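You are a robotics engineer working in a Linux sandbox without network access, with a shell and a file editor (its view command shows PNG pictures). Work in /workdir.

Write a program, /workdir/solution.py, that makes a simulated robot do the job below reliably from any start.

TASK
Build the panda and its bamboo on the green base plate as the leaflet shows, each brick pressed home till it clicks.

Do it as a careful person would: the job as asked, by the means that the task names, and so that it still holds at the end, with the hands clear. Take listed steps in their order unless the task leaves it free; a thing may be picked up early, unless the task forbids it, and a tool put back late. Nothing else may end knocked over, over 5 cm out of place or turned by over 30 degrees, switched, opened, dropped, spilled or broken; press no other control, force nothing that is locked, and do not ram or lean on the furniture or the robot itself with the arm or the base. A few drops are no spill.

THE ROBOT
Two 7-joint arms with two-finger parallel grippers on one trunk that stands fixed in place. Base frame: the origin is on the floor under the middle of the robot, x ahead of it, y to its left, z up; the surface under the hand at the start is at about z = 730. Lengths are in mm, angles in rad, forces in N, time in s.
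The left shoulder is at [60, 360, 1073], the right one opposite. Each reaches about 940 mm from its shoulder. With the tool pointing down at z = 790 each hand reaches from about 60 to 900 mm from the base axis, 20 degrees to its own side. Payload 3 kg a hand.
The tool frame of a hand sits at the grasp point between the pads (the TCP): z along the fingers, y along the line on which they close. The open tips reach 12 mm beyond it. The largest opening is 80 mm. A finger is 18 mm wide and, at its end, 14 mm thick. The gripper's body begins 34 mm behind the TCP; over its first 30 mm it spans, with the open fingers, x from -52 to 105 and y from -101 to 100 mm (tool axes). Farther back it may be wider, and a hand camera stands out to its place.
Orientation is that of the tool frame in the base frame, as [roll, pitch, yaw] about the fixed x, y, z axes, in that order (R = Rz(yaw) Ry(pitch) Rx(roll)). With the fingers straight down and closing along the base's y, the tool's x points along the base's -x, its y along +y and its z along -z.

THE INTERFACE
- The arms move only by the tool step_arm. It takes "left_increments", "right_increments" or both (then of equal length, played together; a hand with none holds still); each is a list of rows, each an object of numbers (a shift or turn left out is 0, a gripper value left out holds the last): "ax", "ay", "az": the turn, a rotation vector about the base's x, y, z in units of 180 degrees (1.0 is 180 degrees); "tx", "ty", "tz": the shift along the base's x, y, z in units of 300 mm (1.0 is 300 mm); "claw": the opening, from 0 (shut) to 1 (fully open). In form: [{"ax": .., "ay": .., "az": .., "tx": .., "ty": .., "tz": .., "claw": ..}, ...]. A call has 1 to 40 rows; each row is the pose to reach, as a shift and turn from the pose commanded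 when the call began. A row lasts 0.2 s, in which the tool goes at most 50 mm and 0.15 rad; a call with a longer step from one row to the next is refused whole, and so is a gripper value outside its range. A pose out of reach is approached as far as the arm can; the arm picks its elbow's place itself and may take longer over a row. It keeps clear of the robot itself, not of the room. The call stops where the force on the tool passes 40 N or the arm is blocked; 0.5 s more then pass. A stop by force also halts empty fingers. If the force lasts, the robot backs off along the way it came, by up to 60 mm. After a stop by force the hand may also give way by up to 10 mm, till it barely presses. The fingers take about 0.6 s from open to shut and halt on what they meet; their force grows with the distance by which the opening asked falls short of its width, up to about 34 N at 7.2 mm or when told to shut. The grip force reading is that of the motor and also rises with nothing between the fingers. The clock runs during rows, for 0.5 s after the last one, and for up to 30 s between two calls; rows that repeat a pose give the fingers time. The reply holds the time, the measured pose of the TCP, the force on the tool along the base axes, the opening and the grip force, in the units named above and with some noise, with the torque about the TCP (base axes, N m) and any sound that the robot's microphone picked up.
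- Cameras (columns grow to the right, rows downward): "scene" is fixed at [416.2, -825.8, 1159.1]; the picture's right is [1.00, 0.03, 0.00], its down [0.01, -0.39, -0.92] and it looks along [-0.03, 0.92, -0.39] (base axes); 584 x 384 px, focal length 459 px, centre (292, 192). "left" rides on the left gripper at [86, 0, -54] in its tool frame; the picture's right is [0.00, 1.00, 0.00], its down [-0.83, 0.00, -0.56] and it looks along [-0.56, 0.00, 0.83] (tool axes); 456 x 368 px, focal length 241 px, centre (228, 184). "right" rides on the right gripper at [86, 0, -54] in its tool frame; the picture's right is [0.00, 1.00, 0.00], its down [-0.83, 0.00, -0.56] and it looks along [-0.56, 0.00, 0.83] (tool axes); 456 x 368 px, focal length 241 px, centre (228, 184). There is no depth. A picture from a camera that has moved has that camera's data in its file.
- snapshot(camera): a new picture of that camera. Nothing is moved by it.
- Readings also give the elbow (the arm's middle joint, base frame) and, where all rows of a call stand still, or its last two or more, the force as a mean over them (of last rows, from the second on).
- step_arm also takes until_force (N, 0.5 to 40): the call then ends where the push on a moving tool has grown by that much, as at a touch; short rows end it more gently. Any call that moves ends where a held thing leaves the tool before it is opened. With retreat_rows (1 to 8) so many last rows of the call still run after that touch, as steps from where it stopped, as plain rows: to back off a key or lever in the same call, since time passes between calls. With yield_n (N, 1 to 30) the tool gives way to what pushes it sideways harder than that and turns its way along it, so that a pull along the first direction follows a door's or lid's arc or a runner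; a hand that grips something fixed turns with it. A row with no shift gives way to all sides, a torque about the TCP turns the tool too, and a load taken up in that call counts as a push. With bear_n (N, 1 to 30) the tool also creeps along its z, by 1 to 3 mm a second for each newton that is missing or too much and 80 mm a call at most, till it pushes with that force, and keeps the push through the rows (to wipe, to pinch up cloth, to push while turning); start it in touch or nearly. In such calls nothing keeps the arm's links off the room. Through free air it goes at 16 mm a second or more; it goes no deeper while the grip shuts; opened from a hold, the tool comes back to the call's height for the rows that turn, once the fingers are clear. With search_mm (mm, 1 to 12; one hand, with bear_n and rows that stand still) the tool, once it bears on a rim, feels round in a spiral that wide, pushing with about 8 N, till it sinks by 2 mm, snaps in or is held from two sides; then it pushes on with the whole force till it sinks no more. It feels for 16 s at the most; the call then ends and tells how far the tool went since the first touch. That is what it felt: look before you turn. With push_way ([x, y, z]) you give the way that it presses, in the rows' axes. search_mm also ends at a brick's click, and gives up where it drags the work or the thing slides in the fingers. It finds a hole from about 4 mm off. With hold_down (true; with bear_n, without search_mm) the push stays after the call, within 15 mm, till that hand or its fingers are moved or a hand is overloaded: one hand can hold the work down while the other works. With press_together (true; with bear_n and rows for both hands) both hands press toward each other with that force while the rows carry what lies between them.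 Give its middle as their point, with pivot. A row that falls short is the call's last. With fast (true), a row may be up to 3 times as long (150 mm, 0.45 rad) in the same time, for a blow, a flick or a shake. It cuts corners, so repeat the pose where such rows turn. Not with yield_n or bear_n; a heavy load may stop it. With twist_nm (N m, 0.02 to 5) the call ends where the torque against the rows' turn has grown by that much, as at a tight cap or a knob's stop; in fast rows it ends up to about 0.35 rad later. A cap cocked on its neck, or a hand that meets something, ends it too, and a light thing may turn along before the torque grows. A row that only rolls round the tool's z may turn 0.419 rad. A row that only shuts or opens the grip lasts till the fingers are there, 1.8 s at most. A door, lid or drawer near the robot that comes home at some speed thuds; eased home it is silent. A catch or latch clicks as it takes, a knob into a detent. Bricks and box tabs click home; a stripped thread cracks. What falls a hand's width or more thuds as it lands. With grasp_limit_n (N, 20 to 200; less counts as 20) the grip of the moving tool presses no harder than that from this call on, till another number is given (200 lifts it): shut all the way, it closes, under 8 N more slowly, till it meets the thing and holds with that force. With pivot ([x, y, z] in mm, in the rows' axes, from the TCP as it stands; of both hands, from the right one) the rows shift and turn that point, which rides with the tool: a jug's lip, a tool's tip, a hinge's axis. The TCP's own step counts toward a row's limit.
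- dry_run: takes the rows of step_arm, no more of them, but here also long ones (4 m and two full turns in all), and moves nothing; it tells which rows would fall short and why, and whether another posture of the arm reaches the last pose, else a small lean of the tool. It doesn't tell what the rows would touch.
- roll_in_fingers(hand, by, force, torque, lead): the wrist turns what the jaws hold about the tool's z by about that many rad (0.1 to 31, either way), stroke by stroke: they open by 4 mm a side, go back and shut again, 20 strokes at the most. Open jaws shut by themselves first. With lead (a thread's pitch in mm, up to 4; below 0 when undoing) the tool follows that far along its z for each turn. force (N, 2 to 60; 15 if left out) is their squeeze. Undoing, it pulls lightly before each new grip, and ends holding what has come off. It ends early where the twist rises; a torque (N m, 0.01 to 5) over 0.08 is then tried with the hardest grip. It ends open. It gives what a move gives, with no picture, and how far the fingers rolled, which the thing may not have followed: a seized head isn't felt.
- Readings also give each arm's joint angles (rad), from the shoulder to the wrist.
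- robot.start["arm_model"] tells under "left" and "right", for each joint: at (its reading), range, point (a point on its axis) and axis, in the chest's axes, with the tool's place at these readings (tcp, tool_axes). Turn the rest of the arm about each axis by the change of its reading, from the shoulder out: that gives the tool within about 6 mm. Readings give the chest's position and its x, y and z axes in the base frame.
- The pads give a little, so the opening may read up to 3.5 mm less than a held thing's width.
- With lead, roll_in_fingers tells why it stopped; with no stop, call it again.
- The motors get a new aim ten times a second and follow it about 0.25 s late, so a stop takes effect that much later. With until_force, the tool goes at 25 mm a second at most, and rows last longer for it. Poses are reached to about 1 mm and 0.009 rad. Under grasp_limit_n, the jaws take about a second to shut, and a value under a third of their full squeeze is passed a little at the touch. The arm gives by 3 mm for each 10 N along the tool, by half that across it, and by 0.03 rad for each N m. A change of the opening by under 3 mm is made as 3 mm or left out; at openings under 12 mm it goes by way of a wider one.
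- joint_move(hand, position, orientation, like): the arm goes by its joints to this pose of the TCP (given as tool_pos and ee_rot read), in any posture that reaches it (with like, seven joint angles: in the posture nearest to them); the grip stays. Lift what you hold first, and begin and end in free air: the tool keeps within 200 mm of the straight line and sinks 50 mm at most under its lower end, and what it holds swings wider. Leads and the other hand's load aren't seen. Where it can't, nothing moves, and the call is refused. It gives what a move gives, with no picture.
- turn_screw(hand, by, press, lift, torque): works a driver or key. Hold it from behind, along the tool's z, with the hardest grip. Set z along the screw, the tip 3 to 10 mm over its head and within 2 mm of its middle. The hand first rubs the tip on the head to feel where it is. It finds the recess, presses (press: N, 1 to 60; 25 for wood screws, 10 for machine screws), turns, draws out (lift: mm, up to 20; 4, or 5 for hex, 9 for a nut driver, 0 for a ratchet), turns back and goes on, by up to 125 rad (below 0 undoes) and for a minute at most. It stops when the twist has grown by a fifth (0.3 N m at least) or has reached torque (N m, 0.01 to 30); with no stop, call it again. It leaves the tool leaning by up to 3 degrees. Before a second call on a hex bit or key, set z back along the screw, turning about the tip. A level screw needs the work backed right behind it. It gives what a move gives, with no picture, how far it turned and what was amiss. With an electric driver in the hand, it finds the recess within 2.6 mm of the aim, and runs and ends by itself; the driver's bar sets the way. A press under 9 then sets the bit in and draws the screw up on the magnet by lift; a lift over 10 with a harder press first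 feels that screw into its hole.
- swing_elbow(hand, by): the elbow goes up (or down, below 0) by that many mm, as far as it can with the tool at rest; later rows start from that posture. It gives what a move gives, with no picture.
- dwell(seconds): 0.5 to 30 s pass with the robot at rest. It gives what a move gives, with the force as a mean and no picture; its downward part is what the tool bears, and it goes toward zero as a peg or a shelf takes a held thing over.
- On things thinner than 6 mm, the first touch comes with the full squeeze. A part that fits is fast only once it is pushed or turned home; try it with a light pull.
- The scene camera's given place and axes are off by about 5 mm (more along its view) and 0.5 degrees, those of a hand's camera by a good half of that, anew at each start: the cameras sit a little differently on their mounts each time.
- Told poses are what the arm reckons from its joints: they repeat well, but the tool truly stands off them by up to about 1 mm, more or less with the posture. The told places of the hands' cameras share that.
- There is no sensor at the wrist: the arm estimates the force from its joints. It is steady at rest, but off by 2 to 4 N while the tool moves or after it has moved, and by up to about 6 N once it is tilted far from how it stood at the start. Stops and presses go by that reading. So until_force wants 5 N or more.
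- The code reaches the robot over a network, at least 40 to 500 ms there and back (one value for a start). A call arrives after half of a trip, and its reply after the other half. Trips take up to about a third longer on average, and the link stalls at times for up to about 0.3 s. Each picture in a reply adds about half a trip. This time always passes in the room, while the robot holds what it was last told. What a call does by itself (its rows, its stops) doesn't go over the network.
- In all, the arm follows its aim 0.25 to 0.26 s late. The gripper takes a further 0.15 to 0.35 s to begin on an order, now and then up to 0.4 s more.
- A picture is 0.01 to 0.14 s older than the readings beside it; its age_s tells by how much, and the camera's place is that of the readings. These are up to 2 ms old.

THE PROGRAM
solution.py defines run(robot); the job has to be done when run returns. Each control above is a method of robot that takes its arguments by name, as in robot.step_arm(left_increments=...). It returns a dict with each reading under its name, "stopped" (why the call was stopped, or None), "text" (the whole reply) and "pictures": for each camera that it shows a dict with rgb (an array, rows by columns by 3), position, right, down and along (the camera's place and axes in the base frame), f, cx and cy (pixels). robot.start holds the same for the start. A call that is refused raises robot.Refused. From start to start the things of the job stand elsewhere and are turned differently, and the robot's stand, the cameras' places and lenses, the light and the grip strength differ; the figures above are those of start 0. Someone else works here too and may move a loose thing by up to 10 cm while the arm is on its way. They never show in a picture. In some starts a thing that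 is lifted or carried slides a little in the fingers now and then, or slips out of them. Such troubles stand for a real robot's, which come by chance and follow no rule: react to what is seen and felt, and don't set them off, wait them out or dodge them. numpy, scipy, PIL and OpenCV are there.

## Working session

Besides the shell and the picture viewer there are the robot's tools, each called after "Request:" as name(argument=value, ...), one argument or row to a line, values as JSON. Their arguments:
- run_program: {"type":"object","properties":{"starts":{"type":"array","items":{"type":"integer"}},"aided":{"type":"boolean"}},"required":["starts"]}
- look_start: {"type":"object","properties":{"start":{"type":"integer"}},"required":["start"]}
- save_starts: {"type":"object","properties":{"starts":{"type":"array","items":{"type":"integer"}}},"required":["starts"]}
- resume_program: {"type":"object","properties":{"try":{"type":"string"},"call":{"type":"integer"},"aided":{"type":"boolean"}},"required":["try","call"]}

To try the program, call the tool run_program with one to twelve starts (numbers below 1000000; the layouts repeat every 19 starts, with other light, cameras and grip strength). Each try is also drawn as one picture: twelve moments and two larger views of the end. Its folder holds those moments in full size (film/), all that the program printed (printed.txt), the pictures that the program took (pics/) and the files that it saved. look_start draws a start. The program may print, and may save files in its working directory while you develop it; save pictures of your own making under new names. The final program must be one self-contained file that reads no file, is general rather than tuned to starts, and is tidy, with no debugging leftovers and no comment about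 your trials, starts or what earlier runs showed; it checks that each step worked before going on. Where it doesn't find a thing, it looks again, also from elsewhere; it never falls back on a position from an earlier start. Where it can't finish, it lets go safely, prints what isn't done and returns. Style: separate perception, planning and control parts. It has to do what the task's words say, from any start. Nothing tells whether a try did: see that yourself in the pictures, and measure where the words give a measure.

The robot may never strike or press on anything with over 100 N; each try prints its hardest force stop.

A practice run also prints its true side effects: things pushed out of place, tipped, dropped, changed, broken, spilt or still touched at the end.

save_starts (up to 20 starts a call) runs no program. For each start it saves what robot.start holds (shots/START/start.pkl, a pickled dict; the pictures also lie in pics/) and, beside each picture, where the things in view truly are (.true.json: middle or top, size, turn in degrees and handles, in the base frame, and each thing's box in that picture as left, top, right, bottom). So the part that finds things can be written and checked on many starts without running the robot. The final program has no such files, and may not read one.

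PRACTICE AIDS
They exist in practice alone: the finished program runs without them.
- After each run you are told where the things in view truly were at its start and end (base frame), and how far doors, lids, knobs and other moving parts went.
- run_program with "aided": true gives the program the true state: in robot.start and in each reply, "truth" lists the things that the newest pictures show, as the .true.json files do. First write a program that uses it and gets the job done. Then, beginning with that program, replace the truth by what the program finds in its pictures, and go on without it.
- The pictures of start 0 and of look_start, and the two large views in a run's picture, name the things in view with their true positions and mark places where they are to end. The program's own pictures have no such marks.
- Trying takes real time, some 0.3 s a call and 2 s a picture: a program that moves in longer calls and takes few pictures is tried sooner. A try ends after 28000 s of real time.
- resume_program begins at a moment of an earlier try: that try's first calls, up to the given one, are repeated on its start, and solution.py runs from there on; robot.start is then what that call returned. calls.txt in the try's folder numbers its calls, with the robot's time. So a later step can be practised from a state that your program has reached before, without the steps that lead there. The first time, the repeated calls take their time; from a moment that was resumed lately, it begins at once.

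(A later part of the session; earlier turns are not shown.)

View /workdir/runs/043_start200/film.png

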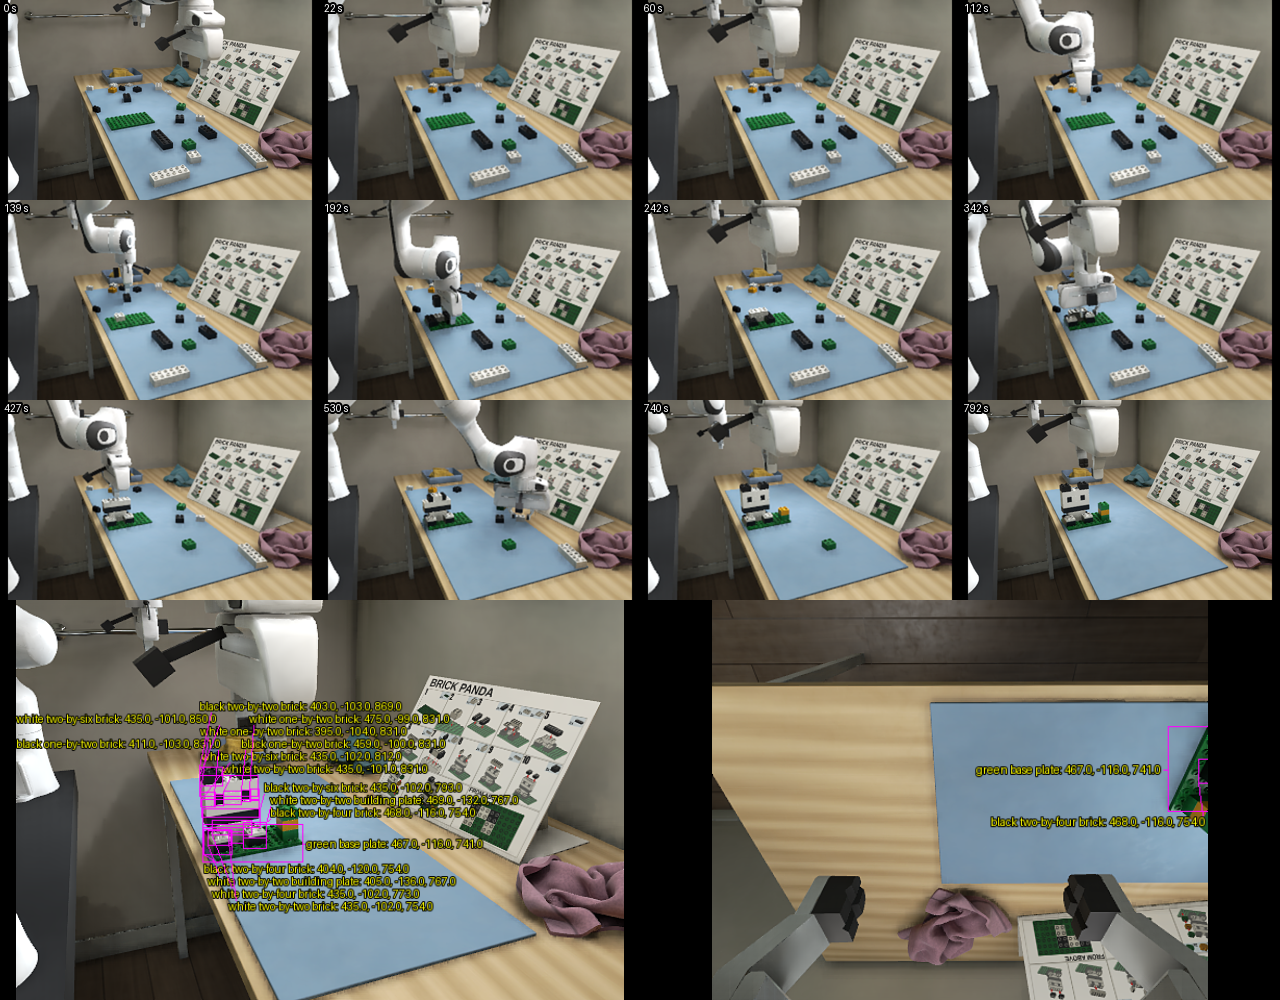

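Request:
run_program(
  starts=[216,217,218,219,220,221,222,223,224,225,226,227],
)

```text
start 216: the program ran to its end; ended at 720 s after 419 calls; force stops 0; side effects: none; picture: runs/045_start216/film.png
truly, at the start (base frame, mm): green base plate middle [580.0, -132.0, 741.0], turned -90.0 degrees; white two-by-two brick middle [614.0, 393.0, 748.0], turned 158.0 degrees; black two-by-four brick middle [563.0, 131.0, 748.0], turned -143.0 degrees; black two-by-four brick middle [721.0, -132.0, 748.0], turned -118.0 degrees; white two-by-two building plate middle [669.0, -20.0, 741.0], turned -30.0 degrees; white two-by-two building plate middle [593.0, 267.0, 741.0], turned 55.0 degrees; white two-by-four brick middle [768.0, 356.0, 745.0], turned -140.0 degrees; black two-by-six brick middle [447.0, 69.0, 748.0], turned -50.0 degrees; white two-by-six brick middle [442.0, -367.0, 748.0], turned 125.0 degrees; white two-by-two brick middle [563.0, -318.0, 748.0], turned 120.0 degrees; black one-by-two brick middle [401.0, 339.0, 748.0], turned -12.0 degrees; black one-by-two brick middle [746.0, 136.0, 746.0], turned 142.0 degrees; white one-by-two brick middle [413.0, -22.0, 748.0], turned -13.0 degrees; white one-by-two brick middle [523.0, 442.0, 742.0], turned 8.0 degrees; white two-by-six brick middle [700.0, -402.0, 748.0], turned 175.0 degrees; black two-by-two brick middle [422.0, -230.0, 748.0], turned 158.0 degrees
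truly, at the end (base frame, mm): green base plate middle [572.0, -121.0, 741.0], turned -90.0 degrees; black two-by-four brick middle [572.0, -121.0, 754.0], turned -180.0 degrees; black two-by-four brick middle [572.0, -185.0, 754.0], turned 0.0 degrees; white two-by-two building plate middle [588.0, -185.0, 767.0], turned 0.0 degrees; white two-by-two building plate middle [588.0, -121.0, 767.0], turned 90.0 degrees; white two-by-four brick middle [556.0, -153.0, 773.0], turned 90.0 degrees; black two-by-six brick middle [556.0, -153.0, 792.0], turned -90.0 degrees; white two-by-six brick middle [556.0, -153.0, 812.0], turned 90.0 degrees; white two-by-two brick middle [556.0, -153.0, 754.0], turned 90.0 degrees; black one-by-two brick middle [556.0, -177.0, 831.0], turned 0.0 degrees; white one-by-two brick middle [556.0, -193.0, 831.0], turned 0.0 degrees; white one-by-two brick middle [556.0, -113.0, 831.0], turned -180.0 degrees; white two-by-six brick middle [556.0, -153.0, 850.0], turned -90.0 degrees; black two-by-two brick middle [556.0, -185.0, 869.0], turned 180.0 degrees; black two-by-two brick middle [556.0, -121.0, 869.0], turned -90.0 degrees; green two-by-two brick middle [588.0, -57.0, 754.0], turned 180.0 degrees

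start 217: the program ran to its end; ended at 678 s after 413 calls; force stops 0; side effects: none; picture: runs/045_start217/film.png
truly, at the start (base frame, mm): green base plate middle [438.0, -213.0, 741.0], turned -176.0 degrees; white two-by-two brick middle [471.0, 218.0, 748.0], turned 134.0 degrees; black two-by-four brick middle [614.0, 103.0, 748.0], turned -120.0 degrees; black two-by-four brick middle [610.0, -273.0, 748.0], turned -29.0 degrees; white two-by-two building plate middle [583.0, 30.0, 741.0], turned -4.0 degrees; white two-by-two building plate middle [400.0, 318.0, 741.0], turned -154.0 degrees; black two-by-six brick middle [566.0, -179.0, 748.0], turned -76.0 degrees; white two-by-six brick middle [416.0, -435.0, 748.0], turned -1.0 degrees; white two-by-two brick middle [499.0, -459.0, 748.0], turned 81.0 degrees; black one-by-two brick middle [319.0, 203.0, 748.0], turned -126.0 degrees; black one-by-two brick middle [433.0, 109.0, 748.0], turned 172.0 degrees; white one-by-two brick middle [304.0, -248.0, 748.0], turned 11.0 degrees; white one-by-two brick middle [322.0, 345.0, 748.0], turned -167.0 degrees; white two-by-six brick middle [607.0, -437.0, 748.0], turned -55.0 degrees; black two-by-two brick middle [597.0, -17.0, 748.0], turned 97.0 degrees; black two-by-two brick middle [323.0, 291.0, 748.0], turned 178.0 degrees
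truly, at the end (base frame, mm): green base plate middle [432.0, -209.0, 741.0], turned -174.0 degrees; white two-by-two brick middle [399.0, -196.0, 831.0], turned -174.0 degrees; black two-by-four brick middle [432.0, -209.0, 754.0], turned -84.0 degrees; black two-by-four brick middle [369.0, -216.0, 754.0], turned 96.0 degrees; white two-by-two building plate middle [371.0, -232.0, 767.0], turned 6.0 degrees; white two-by-two building plate middle [434.0, -225.0, 767.0], turned -174.0 degrees; white two-by-four brick middle [399.0, -196.0, 773.0], turned 6.0 degrees; black two-by-six brick middle [399.0, -196.0, 793.0], turned -174.0 degrees; white two-by-six brick middle [399.0, -196.0, 812.0], turned 6.0 degrees; white two-by-two brick middle [399.0, -196.0, 754.0], turned 96.0 degrees; black one-by-two brick middle [423.0, -193.0, 831.0], turned -84.0 degrees; black one-by-two brick middle [375.0, -198.0, 831.0], turned -84.0 degrees; white one-by-two brick middle [439.0, -192.0, 831.0], turned 96.0 degrees; white one-by-two brick middle [359.0, -200.0, 831.0], turned 96.0 degrees; white two-by-six brick middle [399.0, -196.0, 850.0], turned 6.0 degrees; black two-by-two brick middle [367.0, -199.0, 869.0], turned -174.0 degrees

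start 218: the program ran to its end; ended at 857 s after 482 calls; force stops 0; side effects: none; picture: runs/045_start218/film.png
truly, at the start (base frame, mm): green base plate middle [409.0, -72.0, 741.0], turned -105.0 degrees; white two-by-two brick middle [462.0, 490.0, 745.0], turned -105.0 degrees; black two-by-four brick middle [488.0, 196.0, 748.0], turned 129.0 degrees; black two-by-four brick middle [294.0, 2.0, 748.0], turned -179.0 degrees; white two-by-two building plate middle [561.0, 221.0, 741.0], turned 2.0 degrees; white two-by-two building plate middle [391.0, 487.0, 739.0], turned -140.0 degrees; white two-by-four brick middle [531.0, 432.0, 748.0], turned -153.0 degrees; black two-by-six brick middle [589.0, -52.0, 748.0], turned -69.0 degrees; white two-by-six brick middle [319.0, -244.0, 748.0], turned 76.0 degrees; white two-by-two brick middle [382.0, -334.0, 748.0], turned -159.0 degrees; black one-by-two brick middle [247.0, 447.0, 748.0], turned 122.0 degrees; black one-by-two brick middle [539.0, 132.0, 748.0], turned -161.0 degrees; white one-by-two brick middle [520.0, -141.0, 748.0], turned 37.0 degrees; white one-by-two brick middle [268.0, 379.0, 748.0], turned -120.0 degrees; white two-by-six brick middle [530.0, -295.0, 748.0], turned -94.0 degrees; black two-by-two brick middle [546.0, 88.0, 748.0], turned 5.0 degrees
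truly, at the end (base frame, mm): green base plate middle [400.0, -66.0, 741.0], turned -108.0 degrees; white two-by-two brick middle [375.0, -92.0, 831.0], turned 162.0 degrees; black two-by-four brick middle [400.0, -66.0, 754.0], turned 162.0 degrees; black two-by-four brick middle [380.0, -127.0, 754.0], turned 162.0 degrees; white two-by-two building plate middle [395.0, -132.0, 767.0], turned 72.0 degrees; white two-by-two building plate middle [415.0, -72.0, 767.0], turned 162.0 degrees; white two-by-four brick middle [375.0, -92.0, 773.0], turned -108.0 degrees; black two-by-six brick middle [375.0, -92.0, 793.0], turned -108.0 degrees; white two-by-six brick middle [375.0, -92.0, 812.0], turned 72.0 degrees; white two-by-two brick middle [375.0, -92.0, 754.0], turned 162.0 degrees; white one-by-two brick middle [388.0, -54.0, 831.0], turned 162.0 degrees; white two-by-six brick middle [375.0, -92.0, 850.0], turned -108.0 degrees; black two-by-two brick middle [365.0, -122.0, 869.0], turned 72.0 degrees; black two-by-two brick middle [385.0, -61.0, 869.0], turned 162.0 degrees; green two-by-two brick middle [436.0, -11.0, 754.0], turned 161.0 degrees; yellow two-by-two brick middle [436.0, -11.0, 773.0], turned 161.0 degrees

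start 219: the program ran to its end; ended at 750 s after 473 calls; force stops 0; side effects: none; picture: runs/045_start219/film.png
truly, at the start (base frame, mm): green base plate middle [480.0, -123.0, 741.0], turned 1.0 degrees; white two-by-two brick middle [522.0, 306.0, 748.0], turned 36.0 degrees; black two-by-four brick middle [535.0, 106.0, 748.0], turned 79.0 degrees; black two-by-four brick middle [686.0, -321.0, 748.0], turned -89.0 degrees; white two-by-two building plate middle [751.0, 139.0, 739.0], turned -109.0 degrees; white two-by-two building plate middle [607.0, 317.0, 741.0], turned -149.0 degrees; white two-by-four brick middle [732.0, 213.0, 748.0], turned -113.0 degrees; black two-by-six brick middle [528.0, -310.0, 748.0], turned -89.0 degrees; white two-by-six brick middle [473.0, -490.0, 748.0], turned -179.0 degrees; white two-by-two brick middle [569.0, -438.0, 748.0], turned 174.0 degrees; black one-by-two brick middle [552.0, 253.0, 748.0], turned -60.0 degrees; black one-by-two brick middle [385.0, 19.0, 748.0], turned 120.0 degrees; white one-by-two brick middle [722.0, -216.0, 748.0], turned -37.0 degrees; white one-by-two brick middle [406.0, 317.0, 748.0], turned 144.0 degrees; white two-by-six brick middle [723.0, -491.0, 748.0], turned 81.0 degrees; black two-by-two brick middle [649.0, -192.0, 748.0], turned -25.0 degrees
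truly, at the end (base frame, mm): green base plate middle [475.0, -119.0, 741.0], turned 1.0 degrees; black two-by-four brick middle [475.0, -119.0, 754.0], turned -89.0 degrees; white two-by-two building plate middle [411.0, -137.0, 767.0], turned -179.0 degrees; white two-by-two building plate middle [475.0, -135.0, 767.0], turned -179.0 degrees; black two-by-six brick middle [442.0, -104.0, 793.0], turned 1.0 degrees; white two-by-six brick middle [442.0, -104.0, 812.0], turned -179.0 degrees; white one-by-two brick middle [482.0, -103.0, 831.0], turned 91.0 degrees; white two-by-six brick middle [442.0, -104.0, 850.0], turned 1.0 degrees; black two-by-two brick middle [410.0, -104.0, 869.0], turned 1.0 degrees; black two-by-two brick middle [474.0, -103.0, 870.0], turned -89.0 degrees; green two-by-two brick middle [539.0, -134.0, 754.0], turned 91.0 degrees; yellow two-by-two brick middle [539.0, -134.0, 773.0], turned 91.0 degrees; green two-by-two brick middle [539.0, -134.0, 793.0], turned 1.0 degrees; yellow sock middle [611.0, 522.0, 753.0], its own corners (two of the hem, then the upper outer ends) [[680.0, 525.0, 740.0], [587.0, 551.0, 756.0], [593.0, 515.0, 736.0], [588.0, 474.0, 738.0]], the middle of its top edge [644.0, 512.0, 767.0], 32% lying open; yellow sock middle [605.0, 444.0, 755.0], its own corners (two of the hem, then the upper outer ends) [[626.0, 473.0, 737.0], [597.0, 396.0, 738.0], [611.0, 397.0, 746.0], [549.0, 419.0, 752.0]], the middle of its top edge [602.0, 471.0, 762.0], 31% lying open; blue sock tray middle [610.0, 475.0, 750.0], turned 90.0 degrees

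start 220: the program crashed; ended at 472 s after 250 calls; force stops 0; side effects: none; picture: runs/045_start220/film.png
truly, at the start (base frame, mm): green base plate middle [405.0, 86.0, 741.0], turned 91.0 degrees; white two-by-two brick middle [258.0, 516.0, 748.0], turned 55.0 degrees; black two-by-four brick middle [571.0, 181.0, 748.0], turned -6.0 degrees; black two-by-four brick middle [556.0, -2.0, 748.0], turned -106.0 degrees; white two-by-two building plate middle [492.0, 209.0, 741.0], turned -112.0 degrees; white two-by-two building plate middle [428.0, 376.0, 741.0], turned -65.0 degrees; white two-by-four brick middle [524.0, 500.0, 748.0], turned -30.0 degrees; black two-by-six brick middle [432.0, -62.0, 748.0], turned -116.0 degrees; white two-by-six brick middle [361.0, -209.0, 748.0], turned 178.0 degrees; white two-by-two brick middle [445.0, -279.0, 748.0], turned 20.0 degrees; black one-by-two brick middle [258.0, 422.0, 748.0], turned -73.0 degrees; white one-by-two brick middle [293.0, 201.0, 748.0], turned -137.0 degrees; white one-by-two brick middle [240.0, 383.0, 748.0], turned 180.0 degrees; white two-by-six brick middle [539.0, -243.0, 748.0], turned 157.0 degrees; black two-by-two brick middle [601.0, 75.0, 746.0], turned -56.0 degrees; black two-by-two brick middle [451.0, 504.0, 748.0], turned -33.0 degrees
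truly, at the end (base frame, mm): green base plate middle [402.0, 89.0, 741.0], turned 91.0 degrees; white two-by-two brick middle [387.0, 57.0, 831.0], turned 91.0 degrees; black two-by-four brick middle [402.0, 89.0, 754.0], turned 1.0 degrees; black two-by-four brick middle [404.0, 25.0, 754.0], turned 1.0 degrees; white two-by-two building plate middle [420.0, 25.0, 767.0], turned -89.0 degrees; white two-by-two building plate middle [418.0, 89.0, 767.0], turned -89.0 degrees; black two-by-six brick middle [387.0, 56.0, 793.0], turned -89.0 degrees; white two-by-six brick middle [387.0, 56.0, 812.0], turned 91.0 degrees; black one-by-two brick middle [258.0, 422.0, 748.0], turned -73.0 degrees; black one-by-two brick middle [296.0, 86.0, 748.0], turned -14.0 degrees; white two-by-six brick middle [539.0, -243.0, 748.0], turned 157.0 degrees; black two-by-two brick middle [601.0, 75.0, 746.0], turned -56.0 degrees; black two-by-two brick middle [451.0, 504.0, 748.0], turned -33.0 degrees; green two-by-two brick middle [600.0, -123.0, 746.0], turned 141.0 degrees; yellow two-by-two brick middle [351.0, 430.0, 748.0], turned -180.0 degrees; green two-by-two brick middle [366.0, -294.0, 748.0], turned 0.0 degrees
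Setback: the left hand fell short of its aim.
Setback: the left hand fell short of its aim.
Setback: the left hand didn't get out of the way.
Setback: the left hand didn't get out of the way.
Setback: the left hand didn't get out of the way.
Setback: the left hand didn't get out of the way.
too many setbacks

start 221: the program ran to its end; ended at 745 s after 484 calls; force stops 0; side effects: none; picture: runs/045_start221/film.png
truly, at the start (base frame, mm): green base plate middle [471.0, -137.0, 741.0], turned -167.0 degrees; white two-by-two brick middle [449.0, 375.0, 747.0], turned 48.0 degrees; black two-by-four brick middle [650.0, -69.0, 748.0], turned -88.0 degrees; black two-by-four brick middle [727.0, -223.0, 748.0], turned -1.0 degrees; white two-by-two building plate middle [709.0, 169.0, 741.0], turned -13.0 degrees; white two-by-two building plate middle [541.0, 377.0, 740.0], turned -100.0 degrees; white two-by-four brick middle [694.0, 270.0, 748.0], turned 132.0 degrees; black two-by-six brick middle [448.0, 4.0, 748.0], turned 97.0 degrees; white two-by-six brick middle [512.0, -301.0, 748.0], turned -63.0 degrees; white two-by-two brick middle [496.0, -437.0, 748.0], turned -88.0 degrees; black one-by-two brick middle [569.0, 194.0, 748.0], turned -11.0 degrees; black one-by-two brick middle [737.0, 115.0, 748.0], turned 125.0 degrees; white one-by-two brick middle [397.0, 106.0, 748.0], turned 173.0 degrees; white one-by-two brick middle [392.0, 262.0, 748.0], turned -57.0 degrees; white two-by-six brick middle [670.0, -459.0, 748.0], turned -119.0 degrees; black two-by-two brick middle [601.0, 263.0, 748.0], turned 25.0 degrees
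truly, at the end (base frame, mm): green base plate middle [463.0, -131.0, 741.0], turned -167.0 degrees; black two-by-four brick middle [401.0, -145.0, 754.0], turned -77.0 degrees; black two-by-four brick middle [463.0, -131.0, 754.0], turned -77.0 degrees; white two-by-two building plate middle [404.0, -161.0, 767.0], turned 13.0 degrees; white two-by-two building plate middle [467.0, -146.0, 767.0], turned -167.0 degrees; black two-by-six brick middle [428.0, -122.0, 793.0], turned 13.0 degrees; white two-by-six brick middle [428.0, -122.0, 812.0], turned 13.0 degrees; white one-by-two brick middle [467.0, -113.0, 831.0], turned -77.0 degrees; white two-by-six brick middle [428.0, -122.0, 850.0], turned -167.0 degrees; black two-by-two brick middle [397.0, -129.0, 869.0], turned 103.0 degrees; black two-by-two brick middle [460.0, -115.0, 869.0], turned 13.0 degrees; green two-by-two brick middle [529.0, -132.0, 793.0], turned 13.0 degrees; yellow two-by-two brick middle [529.0, -132.0, 773.0], turned -77.0 degrees; green two-by-two brick middle [529.0, -132.0, 754.0], turned 13.0 degrees; yellow sock middle [605.0, 494.0, 755.0], its own corners (two of the hem, then the upper outer ends) [[626.0, 523.0, 737.0], [597.0, 446.0, 738.0], [611.0, 447.0, 746.0], [549.0, 469.0, 752.0]], the middle of its top edge [602.0, 521.0, 762.0], 31% lying open; yellow sock middle [611.0, 572.0, 753.0], its own corners (two of the hem, then the upper outer ends) [[680.0, 575.0, 740.0], [587.0, 601.0, 756.0], [593.0, 565.0, 736.0], [588.0, 524.0, 738.0]], the middle of its top edge [644.0, 562.0, 767.0], 32% lying open

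start 222: the program ran to its end; ended at 810 s after 483 calls; force stops 0; side effects: none; picture: runs/045_start222/film.png
truly, at the start (base frame, mm): green base plate middle [515.0, 146.0, 741.0], turned 70.0 degrees; white two-by-two brick middle [599.0, 518.0, 746.0], turned 123.0 degrees; black two-by-four brick middle [729.0, 263.0, 748.0], turned -27.0 degrees; black two-by-four brick middle [678.0, 27.0, 748.0], turned 134.0 degrees; white two-by-two building plate middle [640.0, 306.0, 741.0], turned 18.0 degrees; white two-by-two building plate middle [614.0, 444.0, 741.0], turned 26.0 degrees; white two-by-four brick middle [744.0, 497.0, 748.0], turned 0.0 degrees; black two-by-six brick middle [704.0, 112.0, 748.0], turned 4.0 degrees; white two-by-six brick middle [523.0, -305.0, 748.0], turned 85.0 degrees; white two-by-two brick middle [439.0, -266.0, 748.0], turned 165.0 degrees; black one-by-two brick middle [521.0, 457.0, 748.0], turned -142.0 degrees; black one-by-two brick middle [595.0, 288.0, 748.0], turned -106.0 degrees; white one-by-two brick middle [380.0, 86.0, 747.0], turned 145.0 degrees; white one-by-two brick middle [478.0, 349.0, 748.0], turned -176.0 degrees; white two-by-six brick middle [690.0, -267.0, 748.0], turned 2.0 degrees; black two-by-two brick middle [655.0, 195.0, 748.0], turned -153.0 degrees
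truly, at the end (base frame, mm): green base plate middle [513.0, 151.0, 741.0], turned 70.0 degrees; white two-by-two brick middle [487.0, 126.0, 831.0], turned 160.0 degrees; black two-by-four brick middle [513.0, 151.0, 754.0], turned -20.0 degrees; black two-by-four brick middle [491.0, 91.0, 754.0], turned 160.0 degrees; white two-by-two building plate middle [506.0, 85.0, 767.0], turned -20.0 degrees; white two-by-two building plate middle [528.0, 145.0, 767.0], turned -20.0 degrees; white two-by-four brick middle [487.0, 126.0, 773.0], turned -110.0 degrees; black two-by-six brick middle [487.0, 126.0, 792.0], turned -110.0 degrees; white two-by-six brick middle [487.0, 126.0, 850.0], turned 70.0 degrees; white one-by-two brick middle [473.0, 89.0, 831.0], turned 160.0 degrees; white one-by-two brick middle [500.0, 164.0, 831.0], turned 160.0 degrees; white two-by-six brick middle [487.0, 126.0, 812.0], turned 70.0 degrees; black two-by-two brick middle [476.0, 96.0, 869.0], turned 160.0 degrees; black two-by-two brick middle [497.0, 156.0, 869.0], turned 160.0 degrees; green two-by-two brick middle [549.0, 206.0, 754.0], turned 70.0 degrees; yellow two-by-two brick middle [549.0, 206.0, 773.0], turned -110.0 degrees

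start 223: the program ran to its end; ended at 821 s after 483 calls; force stops 0; side effects: none; picture: runs/045_start223/film.png
truly, at the start (base frame, mm): green base plate middle [600.0, -48.0, 741.0], turned -80.0 degrees; white two-by-two brick middle [622.0, 428.0, 746.0], turned 111.0 degrees; black two-by-four brick middle [485.0, 157.0, 748.0], turned 123.0 degrees; black two-by-four brick middle [740.0, 133.0, 748.0], turned 33.0 degrees; white two-by-two building plate middle [607.0, 166.0, 741.0], turned -36.0 degrees; white two-by-two building plate middle [629.0, 273.0, 741.0], turned 152.0 degrees; white two-by-four brick middle [763.0, 274.0, 748.0], turned 66.0 degrees; black two-by-six brick middle [747.0, -88.0, 748.0], turned 125.0 degrees; white two-by-six brick middle [484.0, -363.0, 748.0], turned 101.0 degrees; white two-by-two brick middle [592.0, -401.0, 748.0], turned 109.0 degrees; black one-by-two brick middle [483.0, 269.0, 748.0], turned -173.0 degrees; black one-by-two brick middle [449.0, -121.0, 748.0], turned -30.0 degrees; white one-by-two brick middle [562.0, 110.0, 748.0], turned 2.0 degrees; white one-by-two brick middle [473.0, 472.0, 742.0], turned 98.0 degrees; white two-by-six brick middle [720.0, -355.0, 748.0], turned 114.0 degrees; black two-by-two brick middle [753.0, 28.0, 748.0], turned 167.0 degrees
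truly, at the end (base frame, mm): green base plate middle [589.0, -46.0, 741.0], turned -80.0 degrees; white two-by-two brick middle [579.0, -80.0, 831.0], turned 10.0 degrees; black two-by-four brick middle [589.0, -46.0, 754.0], turned -170.0 degrees; black two-by-four brick middle [600.0, -109.0, 754.0], turned 10.0 degrees; white two-by-two building plate middle [616.0, -106.0, 767.0], turned 10.0 degrees; white two-by-two building plate middle [604.0, -43.0, 767.0], turned -170.0 degrees; white two-by-four brick middle [578.0, -80.0, 773.0], turned 100.0 degrees; black two-by-six brick middle [578.0, -80.0, 793.0], turned 100.0 degrees; white two-by-six brick middle [579.0, -80.0, 850.0], turned 100.0 degrees; white two-by-two brick middle [578.0, -80.0, 754.0], turned 100.0 degrees; white one-by-two brick middle [586.0, -119.0, 831.0], turned 10.0 degrees; white two-by-six brick middle [579.0, -80.0, 812.0], turned 100.0 degrees; black two-by-two brick middle [584.0, -112.0, 869.0], turned -170.0 degrees; black two-by-two brick middle [573.0, -49.0, 869.0], turned -80.0 degrees; green two-by-two brick middle [593.0, 20.0, 754.0], turned -170.0 degrees; yellow two-by-two brick middle [593.0, 20.0, 773.0], turned -80.0 degrees
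Setback: the brick slipped out of the fingers.

start 224: the program ran to its end; ended at 775 s after 484 calls; force stops 0; side effects: none; picture: runs/045_start224/film.png
truly, at the start (base frame, mm): green base plate middle [417.0, 97.0, 741.0], turned -116.0 degrees; white two-by-two brick middle [354.0, 363.0, 748.0], turned -106.0 degrees; black two-by-four brick middle [503.0, -99.0, 748.0], turned 101.0 degrees; black two-by-four brick middle [617.0, -167.0, 748.0], turned -27.0 degrees; white two-by-two building plate middle [690.0, 44.0, 741.0], turned 10.0 degrees; white two-by-two building plate middle [481.0, 406.0, 741.0], turned -88.0 degrees; white two-by-four brick middle [683.0, 293.0, 748.0], turned -130.0 degrees; black two-by-six brick middle [397.0, -95.0, 748.0], turned -161.0 degrees; white two-by-six brick middle [371.0, -273.0, 748.0], turned 101.0 degrees; white two-by-two brick middle [555.0, -270.0, 748.0], turned 127.0 degrees; black one-by-two brick middle [444.0, 347.0, 748.0], turned 103.0 degrees; black one-by-two brick middle [642.0, 228.0, 748.0], turned -174.0 degrees; white one-by-two brick middle [679.0, -151.0, 748.0], turned -78.0 degrees; white one-by-two brick middle [355.0, 435.0, 742.0], turned 148.0 degrees; white two-by-six brick middle [631.0, -359.0, 748.0], turned 78.0 degrees; black two-by-two brick middle [563.0, 76.0, 748.0], turned 105.0 degrees
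truly, at the end (base frame, mm): green base plate middle [412.0, 106.0, 741.0], turned -118.0 degrees; black two-by-four brick middle [382.0, 49.0, 754.0], turned -28.0 degrees; black two-by-four brick middle [412.0, 106.0, 754.0], turned -28.0 degrees; white two-by-two building plate middle [396.0, 42.0, 767.0], turned -28.0 degrees; white two-by-four brick middle [383.0, 85.0, 773.0], turned -118.0 degrees; black two-by-six brick middle [383.0, 85.0, 792.0], turned -118.0 degrees; white two-by-six brick middle [383.0, 85.0, 812.0], turned 62.0 degrees; white two-by-two brick middle [383.0, 85.0, 831.0], turned 152.0 degrees; black one-by-two brick middle [394.0, 106.0, 831.0], turned 152.0 degrees; white one-by-two brick middle [401.0, 120.0, 831.0], turned -28.0 degrees; white two-by-six brick middle [383.0, 85.0, 850.0], turned 62.0 degrees; black two-by-two brick middle [397.0, 113.0, 869.0], turned 62.0 degrees; black two-by-two brick middle [368.0, 57.0, 869.0], turned 62.0 degrees; green two-by-two brick middle [456.0, 155.0, 754.0], turned -118.0 degrees; yellow two-by-two brick middle [456.0, 155.0, 773.0], turned -28.0 degrees; green two-by-two brick middle [456.0, 155.0, 792.0], turned -118.0 degrees
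Setback: the brick slipped out of the fingers.

start 225: the program ran to its end; ended at 738 s after 484 calls; force stops 0; side effects: none; picture: runs/045_start225/film.png
truly, at the start (base frame, mm): green base plate middle [505.0, 87.0, 741.0], turned 91.0 degrees; white two-by-two brick middle [572.0, 517.0, 748.0], turned -6.0 degrees; black two-by-four brick middle [514.0, 232.0, 748.0], turned 79.0 degrees; black two-by-four brick middle [375.0, 74.0, 748.0], turned 152.0 degrees; white two-by-two building plate middle [679.0, 133.0, 741.0], turned -179.0 degrees; white two-by-two building plate middle [476.0, 408.0, 741.0], turned -6.0 degrees; white two-by-four brick middle [675.0, 503.0, 748.0], turned -93.0 degrees; black two-by-six brick middle [607.0, 121.0, 748.0], turned 72.0 degrees; white two-by-six brick middle [385.0, -255.0, 748.0], turned -167.0 degrees; white two-by-two brick middle [556.0, -223.0, 748.0], turned 163.0 degrees; black one-by-two brick middle [407.0, 504.0, 748.0], turned 25.0 degrees; black one-by-two brick middle [663.0, 257.0, 748.0], turned -166.0 degrees; white one-by-two brick middle [324.0, 10.0, 746.0], turned 42.0 degrees; white one-by-two brick middle [524.0, 381.0, 748.0], turned 34.0 degrees; white two-by-six brick middle [644.0, -227.0, 748.0], turned 122.0 degrees; black two-by-two brick middle [587.0, -102.0, 748.0], turned -163.0 degrees
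truly, at the end (base frame, mm): green base plate middle [499.0, 93.0, 741.0], turned 91.0 degrees; black two-by-four brick middle [499.0, 93.0, 754.0], turned 1.0 degrees; white two-by-two building plate middle [516.0, 29.0, 767.0], turned -179.0 degrees; white two-by-two building plate middle [515.0, 93.0, 767.0], turned 1.0 degrees; black two-by-six brick middle [483.0, 61.0, 792.0], turned 91.0 degrees; white two-by-six brick middle [483.0, 61.0, 850.0], turned -89.0 degrees; white two-by-six brick middle [483.0, 61.0, 812.0], turned 91.0 degrees; black two-by-two brick middle [484.0, 29.0, 869.0], turned -89.0 degrees; black two-by-two brick middle [483.0, 93.0, 869.0], turned -89.0 degrees; green two-by-two brick middle [514.0, 157.0, 754.0], turned 91.0 degrees; yellow two-by-two brick middle [514.0, 157.0, 773.0], turned -89.0 degrees; green two-by-two brick middle [514.0, 157.0, 793.0], turned -89.0 degrees; yellow sock middle [555.0, 644.0, 755.0], its own corners (two of the hem, then the upper outer ends) [[576.0, 673.0, 737.0], [547.0, 596.0, 738.0], [561.0, 597.0, 746.0], [499.0, 619.0, 752.0]], the middle of its top edge [552.0, 671.0, 762.0], 31% lying open; blue sock tray middle [560.0, 675.0, 750.0], turned 90.0 degrees; yellow sock middle [561.0, 722.0, 753.0], its own corners (two of the hem, then the upper outer ends) [[630.0, 725.0, 740.0], [537.0, 751.0, 756.0], [543.0, 715.0, 736.0], [538.0, 674.0, 738.0]], the middle of its top edge [594.0, 712.0, 767.0], 32% lying open

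start 226: the program ran to its end; ended at 827 s after 524 calls; force stops 0; side effects: none; picture: runs/045_start226/film.png
truly, at the start (base frame, mm): green base plate middle [573.0, 140.0, 741.0], turned 43.0 degrees; white two-by-two brick middle [609.0, 544.0, 742.0], turned 71.0 degrees; black two-by-four brick middle [648.0, 324.0, 748.0], turned 13.0 degrees; black two-by-four brick middle [610.0, -90.0, 748.0], turned 25.0 degrees; white two-by-two building plate middle [402.0, 291.0, 741.0], turned 104.0 degrees; white two-by-two building plate middle [445.0, 559.0, 735.0], turned -56.0 degrees; white two-by-four brick middle [739.0, 416.0, 748.0], turned -151.0 degrees; black two-by-six brick middle [514.0, -131.0, 748.0], turned -95.0 degrees; white two-by-six brick middle [430.0, -194.0, 748.0], turned 149.0 degrees; white two-by-two brick middle [467.0, -282.0, 748.0], turned -36.0 degrees; black one-by-two brick middle [499.0, 470.0, 748.0], turned -117.0 degrees; black one-by-two brick middle [703.0, 141.0, 748.0], turned -25.0 degrees; white one-by-two brick middle [666.0, 18.0, 748.0], turned -113.0 degrees; white one-by-two brick middle [481.0, 352.0, 748.0], turned 28.0 degrees; white two-by-six brick middle [648.0, -275.0, 748.0], turned 80.0 degrees; black two-by-two brick middle [437.0, -22.0, 748.0], turned -146.0 degrees
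truly, at the end (base frame, mm): green base plate middle [564.0, 137.0, 741.0], turned 43.0 degrees; white two-by-two brick middle [598.0, 147.0, 754.0], turned 43.0 degrees; black two-by-four brick middle [611.0, 181.0, 754.0], turned 133.0 degrees; black two-by-four brick middle [564.0, 137.0, 754.0], turned -47.0 degrees; white two-by-two building plate middle [600.0, 192.0, 767.0], turned 43.0 degrees; white two-by-two building plate middle [553.0, 149.0, 767.0], turned -137.0 degrees; white two-by-four brick middle [598.0, 147.0, 773.0], turned -137.0 degrees; black two-by-six brick middle [598.0, 147.0, 792.0], turned -137.0 degrees; white two-by-six brick middle [598.0, 147.0, 812.0], turned -137.0 degrees; white two-by-two brick middle [598.0, 147.0, 831.0], turned -47.0 degrees; black one-by-two brick middle [581.0, 131.0, 831.0], turned -47.0 degrees; black one-by-two brick middle [616.0, 164.0, 831.0], turned -47.0 degrees; white one-by-two brick middle [628.0, 175.0, 831.0], turned -47.0 degrees; white one-by-two brick middle [569.0, 120.0, 831.0], turned -47.0 degrees; white two-by-six brick middle [598.0, 147.0, 850.0], turned 43.0 degrees; black two-by-two brick middle [622.0, 169.0, 869.0], turned -137.0 degrees
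Setback: the brick slipped out of the fingers.

start 227: the program ran to its end; ended at 1038 s after 501 calls; force stops 1, the hardest at 40 N; side effects: none; picture: runs/045_start227/film.png
truly, at the start (base frame, mm): green base plate middle [397.0, 105.0, 741.0], turned 151.0 degrees; white two-by-two brick middle [299.0, 423.0, 748.0], turned 85.0 degrees; black two-by-four brick middle [537.0, 269.0, 748.0], turned 32.0 degrees; black two-by-four brick middle [447.0, -19.0, 748.0], turned 147.0 degrees; white two-by-two building plate middle [371.0, 324.0, 741.0], turned 69.0 degrees; white two-by-two building plate middle [436.0, 342.0, 741.0], turned -163.0 degrees; white two-by-four brick middle [638.0, 385.0, 748.0], turned -88.0 degrees; black two-by-six brick middle [554.0, 90.0, 748.0], turned -61.0 degrees; white two-by-six brick middle [528.0, -304.0, 748.0], turned -168.0 degrees; white two-by-two brick middle [319.0, -164.0, 748.0], turned -97.0 degrees; black one-by-two brick middle [527.0, 520.0, 748.0], turned -109.0 degrees; black one-by-two brick middle [415.0, 223.0, 748.0], turned -111.0 degrees; white one-by-two brick middle [449.0, -142.0, 748.0], turned 7.0 degrees; white one-by-two brick middle [463.0, 510.0, 748.0], turned 146.0 degrees; white two-by-six brick middle [628.0, -285.0, 748.0], turned -86.0 degrees; black two-by-two brick middle [293.0, -44.0, 748.0], turned 178.0 degrees
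truly, at the end (base frame, mm): green base plate middle [372.0, 164.0, 741.0], turned 149.0 degrees; black two-by-four brick middle [317.0, 197.0, 754.0], turned 59.0 degrees; black two-by-four brick middle [372.0, 164.0, 754.0], turned -121.0 degrees; white two-by-two building plate middle [308.0, 183.0, 767.0], turned 59.0 degrees; white two-by-two building plate middle [363.0, 150.0, 767.0], turned -121.0 degrees; white two-by-four brick middle [352.0, 194.0, 773.0], turned -31.0 degrees; black two-by-six brick middle [352.0, 194.0, 792.0], turned -31.0 degrees; white two-by-six brick middle [352.0, 194.0, 812.0], turned -31.0 degrees; white two-by-two brick middle [352.0, 194.0, 831.0], turned -121.0 degrees; white two-by-six brick middle [352.0, 194.0, 850.0], turned -31.0 degrees; black two-by-two brick middle [325.0, 211.0, 869.0], turned 149.0 degrees; black two-by-two brick middle [380.0, 178.0, 869.0], turned 59.0 degrees; green two-by-two brick middle [418.0, 117.0, 754.0], turned 149.0 degrees; yellow two-by-two brick middle [419.0, 118.0, 773.0], turned 149.0 degrees; green two-by-two brick middle [419.0, 118.0, 793.0], turned 149.0 degrees; yellow sock middle [505.0, 644.0, 755.0], its own corners (two of the hem, then the upper outer ends) [[527.0, 672.0, 737.0], [498.0, 596.0, 738.0], [511.0, 597.0, 746.0], [449.0, 619.0, 752.0]], the middle of its top edge [502.0, 670.0, 762.0], 31% lying open
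```

```bash
cd /workdir; ./lg 045_start220 8 19 260; tail -25 runs/045_start220/calls.txt
```

```text
 411.3 == seat 8 white 2x2 cpu 73 02:46:46 call 210
 416.2 move left white 2x2 direct [258.9 517.8 757 ] w 32.0 lean 12 up [0 0 1]
 421.2 #40 identify white 2x2 -> [258.2 516.8 735.9] [0 0.1 -0 -0 0.1 5.2]
 425.0 feel 7 free
 431.2 #41 held 0.75 [-0.4 -0 -1.3 0.4 0 -1 ]
 431.2 #41 build 0.72 [1 0.1 1 -0.4 -0.3 -2.5]
 433.6 feel 7 free rel [-0.1 -0.2 9.1] [5 -0.1 -2.8]
 436.6 feel 19.2 touch rel [0 -0.4 0 ] [5 0.9 -4.6]
 440.7 == seat 9 black 1x2 cpu 75 02:47:25 call 224
 440.7 move left black 1x2 direct [264 423.5 757.3] w 32.0 lean 15 up [0 0 1]
 444.8 SHORT left [56.8 -169.6 -0.4 -37.3 -227.5 -841.7] [320.8 253.9 801.9]
 444.8 SETBACK the left hand fell short of its aim
 447.2 SHORT left [0.2 -0.2 -25 1.7 -1.1 -1.1] [321 253.7 801.9]
 447.2 move left black 1x2 direct [264 423.5 757.3] w 32.0 lean 15 up [0 0 1]
 449.2 SHORT left [57 -169.8 -0.4 -35.4 -227.8 -843 ] [321 253.7 801.9]
 449.2 SETBACK the left hand fell short of its aim
 451.6 SHORT left [0 0 -25 -0 -0 0] [321 253.7 801.9]
 452.9 SHORT left [-59 -246.3 -228.1 9.3 37.4 -570.5] [321 253.7 801.9]
 453.9 SHORT left [-199 -226.3 -228.1 9.3 37.4 -570.5] [321 253.7 801.9]
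 453.9 SETBACK the left hand didn't get out of the way
 456.1 SHORT left [0 0 -25 -0 -0 0] [321 253.7 801.9]
 457.4 SHORT left [-59 -246.3 -228.1 9.3 37.4 -570.5] [321 253.7 801.9]
 458.4 SHORT left [-199 -226.3 -228.1 9.3 37.4 -570.5] [321 253.7 801.9]
 458.4 SETBACK the left hand didn't get out of the way
 460.7 SHORT left [0 0 -25 -0 -0 0] [321 253.7 801.9]
 462.1 SHORT left [-59 -246.3 -228.1 9.3 37.4 -570.5] [321 253.7 801.9]
 463.0 SHORT left [-199 -226.3 -228.1 9.3 37.4 -570.5] [321 253.7 801.9]
 463.0 SETBACK the left hand didn't get out of the way
 465.4 SHORT left [0 0 -25 -0 -0 0] [321 253.7 801.9]
 466.7 SHORT left [-59 -246.3 -228.1 9.3 37.4 -570.5] [321 253.7 801.9]
 467.7 SHORT left [-199 -226.3 -228.1 9.3 37.4 -570.5] [321 253.7 801.9]
 467.7 SETBACK the left hand didn't get out of the way
 469.6 SHORT left [0 0 -25 -0 -0 0] [321 253.7 801.9]
 470.9 SHORT left [-59 -246.3 -228.1 9.3 37.4 -570.5] [321 253.7 801.9]
 471.9 SHORT left [-199 -226.3 -228.1 9.3 37.4 -570.5] [321 253.7 801.9]
 471.9 SETBACK the left hand didn't get out of the way
226 444.8 s step_arm
227 446.2 s step_arm
228 447.2 s step_arm
229 447.8 s dry_run
230 449.2 s step_arm
231 450.6 s step_arm
232 451.6 s step_arm
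233 452.9 s step_arm
234 453.9 s step_arm
235 455.1 s step_arm
236 456.1 s step_arm
237 457.4 s step_arm
238 458.4 s step_arm
239 459.8 s step_arm
240 460.7 s step_arm
241 462.1 s step_arm
242 463.0 s step_arm
243 464.4 s step_arm
244 465.4 s step_arm
245 466.7 s step_arm
246 467.7 s step_arm
247 468.6 s step_arm
248 469.6 s step_arm
249 470.9 s step_arm
250 471.9 s step_arm
```

```bash
cd /workdir; ./st 045; ./net 045; sed -n 140,180p src/m_arm.py
```

```text
045_start216
 2 B2x4 R CLICK p(0.2 0.2 0.2) POP, CLICK 22s
10 B1x2 L-reloc down L LEAN[-0.8 0] CLICK p(0.2 -0.3 0.3) 41s
15 B2x2 L-reloc down L CLICK p(0.4 -0.3 0.5) POP CLICK k[15]0.2 54s
18 G2x2 R p(0.2 0.7 3.5) HANGF CLICK p(-0.7 0.2 0.1) LEAN[0 0] 41s
19 E2x2
045_start217
12 W1x2 L-reloc down L CLICK, POP p(0.5 0.1 -0.3) CLICK k[12]-0.3 53s
18 G2x2 L p(0.9 0 3.9) HANGF CLICK p(-0.3 -0.1 0) LEAN[-0 0.1] 37s
19 E2x2
045_start218
10 B1x2 L LEAN[0.8 -0.1] CLICK p(-0.9 0.4 0.3) 30s
11 W1x2 L slid(-0.1 -2.2 0) CLICK p(-0.2 0.1 0.7) POP CLICK k[11]-0.1 34s
12 W1x2 L slid(0.3 -1 39.8) p(0.2 -0 2.8) HANGF p(-1.6 0.1 3.1) HANGF p(1.5 -0.3 2.5) HANGF p(-0.2 0.2 2.7) HANGF p(-0.7 -0.9 -0.8) CLICK k[12]-0.4 77s
15 B2x2 L LEAN[0.9 -0.1] CLICK p(0 -0.1 0.6) 30s
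17 O2x2 L slid(1.3 -1.8 0.1) p(-0.6 -0 5.1) HANGF p(-0.9 -0.4 5) HANGF p(0.1 -0.5 4.9) HANGF p(-0.3 0 4.7) HANGF p(0.5 -1.8 5) HANGF p(-2.7 -0.8 4.9) HANGF CLICK p(2 -0.2 0.8) 82s
18 G2x2 L p(1.4 -0.7 5.1) HANGF CLICK p(0.2 -0.4 0.8) LEAN[-0 -0] 39s
19 E2x2
045_start219
 0 W2x2 R p(-1.1 0.6 3.8) HANGF p(-1 0 4.5) HANGF CLICK p(0.9 -0.5 0.1) 64s
 9 B1x2 L CLICK, POP p(0.3 0.2 0.2) CLICK k[9]-0.4 29s
10 B1x2 L slid(-0 -1.5 0.1) LEAN[0.7 0.1] CLICK p(-0.3 0.3 0.8) 19s
18 G2x2 R slid(-0.2 -1.4 -0) p(0.3 0.6 4) HANGF p(-0.4 0.5 4.2) HANGF CLICK p(0.8 0.1 0) LEAN[-0 0] 51s
19 E2x2
045_start220
 6 B2x6 L NONE EXT R CLICK p(0.8 -0.6 0) 76s
 9 B1x2 L !left hand fell short of  L !left hand fell short of  !left hand didn't get out !left hand didn't get out !left hand didn't get out !left hand didn't get out !left hand didn't get out
045_start221
 0 W2x2 R p(-1 -0.5 4.4) HANGF p(-0.7 -0.1 4.6) HANGF CLICK p(0.8 -0.5 0.7) 65s
 2 B2x4 R R-reloc down R CLICK p(0.9 -0.2 -0.8) 45s
 4 W2x2p L slid(-0.2 -2.5 0.1) p(0 -0.1 3.5) HANGF p(-1.8 0.2 3.9) HANGF down L slid(-0.1 -2.5 0) p(0.7 0.4 0.7) CLICK k[4]-0.1 66s
 7 W2x6 R p(0.4 -0 3.3) r3.1 r2.4 r1.9 r1.5 slid(0.4 -1 21.3) HANGT p(0 0.9 2.4) CLICK k[7]0.2 44s
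12 W1x2 L slid(-0 -1.4 0) CLICK, POP p(-0.2 0.4 0.6) CLICK k[12]-0.3 32s
13 W2x6 R slid(-0.1 3.7 -0.1) p(0.3 -0.5 2.7) r2.5 r2.2 r1.9 r1.4 slid(-0.6 -1.3 -30.1) HANGT p(2.1 -0.3 2.6) CLICK k[13]0.2 43s
18 G2x2 R CLICK p(-0.2 -0.3 0.8) LEAN[0 -0] 33s
19 E2x2
045_start222
 0 W2x2 SHUTIN R-reloc down R CLICK p(-0.3 -0.1 0.2) 64s
 3 W2x4 L p(-0 -0.6 3.5) r1.7 r-0.2 POP CLICK k k k[3]0.0 k k k[3]0.1 k k k[2]0.1 k k k[1]-0.1 143s
 5 W2x2p L NONE EXT L slid(-0.1 -2.4 0.1) p(-0 0.2 1) CLICK k[5]0.1 57s
 7 W2x6 R p(-0 -0.5 2.9) r2.8 r2.5 r1.9 r1 slid(-0.4 -0.4 -20.2) CLICK k[7]0.0 41s
18 G2x2 L CLICK p(0.2 0.1 0.4) LEAN[0 -0] 23s
19 E2x2
045_start223
 5 W2x2p L slid(-0.1 -1.7 -0) p(0.4 0.4 4.4) HANGF p(-0.8 0.7 4.5) HANGF p(1.6 0.8 4.4) HANGF p(0 2.1 4.7) HANGF p(0.9 -1.4 0.5) CLICK k[5]0.1 67s
 9 B1x2 L p(0.8 0.1 0.6) slid(16.4 -0.3 0) CLICK 22s
15 B2x2 L THUD !brick slipped out of the EXF EXF EXF EXT L-reloc HANGF down L CLICK p(-0.3 -0 -0.1) 160s
18 G2x2 L CLICK p(0.7 -0 0.4) LEAN[-0 0] 24s
19 E2x2
045_start224
 5 W2x2p L slid(-0.6 -0.1 28.2) CLICK p(0.6 0.3 -0.7) POP CLICK k[5]-0.2 33s
 9 B1x2 L p(0.2 0.1 0) CLICK POP CLICK k[9]-0.1 38s
10 B1x2 L LEAN[-0.7 0.1] CLICK p(-0.7 0.2 0.3) 21s
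14 B2x2 L p(-0.9 0.7 4) HANGF p(-2.3 0.6 4.2) HANGF CLICK p(0.4 0.2 0.2) 41s
18 G2x2 R !brick slipped out of the EXT L slid(-0.3 -1.4 -0) CLICK p(-0.1 -0.7 0.2) LEAN[0 0.1] 76s
19 E2x2
045_start225
 0 W2x2 SHUTIN R-reloc down R CLICK p(0.5 0.3 0.5) 63s
14 B2x2 L p(-0.4 -0.2 3.7) HANGF p(-1.1 0.3 3.9) HANGF p(0.7 -0.1 3.8) HANGF p(0 0.5 3.9) HANGF p(0.2 -0.9 4.4) HANGF p(-1.6 -0.3 4.3) HANGF p(1.5 -0.4 4.5) HANGF down L CLICK p(-0.4 0 0.3) 97s
17 O2x2 L p(-0.4 0.9 4.9) HANGF p(-0.8 -0.5 4.3) HANGF CLICK p(1 0 0.7) 33s
18 G2x2 L p(0.1 -0.3 4.2) HANGF CLICK p(-0.2 0 0.5) LEAN[0 0] 34s
19 E2x2
045_start226
 0 W2x2 SHUTIN L-reloc down L slid(-1.9 0.5 -0) CLICK p(-0.3 -0.9 -0.4) 72s
 3 W2x4 L !brick slipped out of the EXT L CLICK p(-0.1 -1 0) 62s
10 B1x2 L NONE EXT L slid(0.2 1.7 0) LEAN[-0.8 0] CLICK p(-0.8 0.1 0) 55s
13 W2x6 R p(-0.5 0.1 3.8) r3.4 r3.2 r2.8 r2 slid(-1 -0.6 -39.9) HANGT p(-1.3 0.2 -4.1) CLICK k[13]0.1 48s
15 B2x2 L POP slid(0.1 3.1 0) CLICK p(-0.4 0 -0.7) k[15]0.0 LEAN[-0 -0] k[15]0.0 CLICK k[14]0.1 63s
17 O2x2 L p(-0.8 0.5 4.3) HANGF p(-1.8 0.5 4) HANGF p(1.5 -0.3 3.9) HANGF p(-0.7 1.1 3.9) HANGF p(0.1 -0.7 4) HANGF p(-3.2 -0.3 4.1) HANGF p(1.6 0.8 3.8) HANGF down L CLICK p(0.1 -0.2 -0.1) 96s
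18 G2x2 L p(-1.2 0.6 4.7) HANGF p(-1.1 0.3 4.2) HANGF CLICK p(0.6 0.4 0.9) LEAN[-0 0] 43s
19 E2x2
045_start227
 0 W2x2 SHUTIN R-reloc down L CLICK p(0.4 0.1 -0.6) 73s
 7 W2x6 R p(0.3 0.4 2.7) r2.3 r0.6 slid(-0.1 -2.7 12.7) HANGT p(1.6 -0.5 3.3) CLICK k[7]-0.1 54s
13 W2x6 L-reloc down L p(-0.1 0.1 0.9) slid(0.2 -1.5 -0.2) HANGT p(1.7 -3.1 1.3) POP, CLICK k k k[13]0.2 LEAN[0 0] k k k[13]0.4 125s
18 G2x2 R p(-1 -0.4 3.9) HANGF p(-0.3 0 3.5) HANGF CLICK p(1.1 -0.3 -1.1) LEAN[-0 0.1] 67s
19 E2x2
045_start216 . . . . . . . . . . . . . . . . . . . . pops 2
045_start217 . . . . . . . . . . . . . . . . . . . . pops 1
045_start218 . . . . . . . . . . . . . . . . . . . . pops 1
045_start219 . . . . . . . . . . . . . . . . . . . . pops 1
045_start220 . . . . . . . . . . pops 0
045_start221 . . . . . . . . . . . . . . . . . . . . pops 1
045_start222 . . . . -1 -1 -1 -1 -1 -1 -1 -1 -1 -1 -1 -1 -1 -1 -1 -1 pops 1
045_start223 . . . . . . . . . . . . . . . . . . . . pops 0
045_start224 . . . . . . . . . . . . . . . . . . . . pops 2
045_start225 . . . . . . . . . . . . . . . . . . . . pops 0
045_start226 . . . . . . . . . . . . . . . . . . . . pops 1
045_start227 . . . . . . . . . . . . . . -1 -1 -1 -1 -1 -1 pops 1
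        height, eased = self.tool[2, 3] - touch[2, 3], pose(-force * give) @ self.aim
        self.play([pose(force / 2 * give) @ eased, eased, raised(eased, 6), raised(eased, 14)])
        self.aim = pose(-self.load(give) * give) @ self.aim         # as far as it crept while bearing
        return height

    def rise(self, height):
        self.follow(self.line_to(raised(self.aim, height)))

    def height_over(self, home):
        return (self.tool @ self.held - home)[2, 3]

    def trim_steps(self, target):
        """The change of aim that takes the hand from where it is to the target, in the arm's own smallest steps."""
        steps = difference(target, self.tool) / SMALLEST_STEPS
        return np.trunc(steps + 0.38 * np.sign(steps)) * SMALLEST_STEPS

    def set_fingers(self, opening):
        self.play([self.aim], opening)

    def look(self):
        reply = self.robot.snapshot(camera=self.side)
        self.listen(reply)
        view = View(reply["pictures"][self.side], self.tool, self.mount)
        for hull in finger_hulls(self.opening):
            view.hidden |= view.outline(apply(self.tool, hull), grow=3)
        return view

    def hidden_with_load(self, view):
        if self.kind is None:
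            return view.hidden
        return view.hidden | view.outline(apply(self.tool @ self.held, loose_model(self.kind).corners()), grow=3)

    def camera_over(self, point, distance, yaw, lean=0.0):
        """The hand's pose in which its camera looks at the point from that far."""
        rotation = hand_rotation(yaw, lean)
        return pose(point - rotation @ apply(self.mount, (0, 0, distance)), rotation)
```

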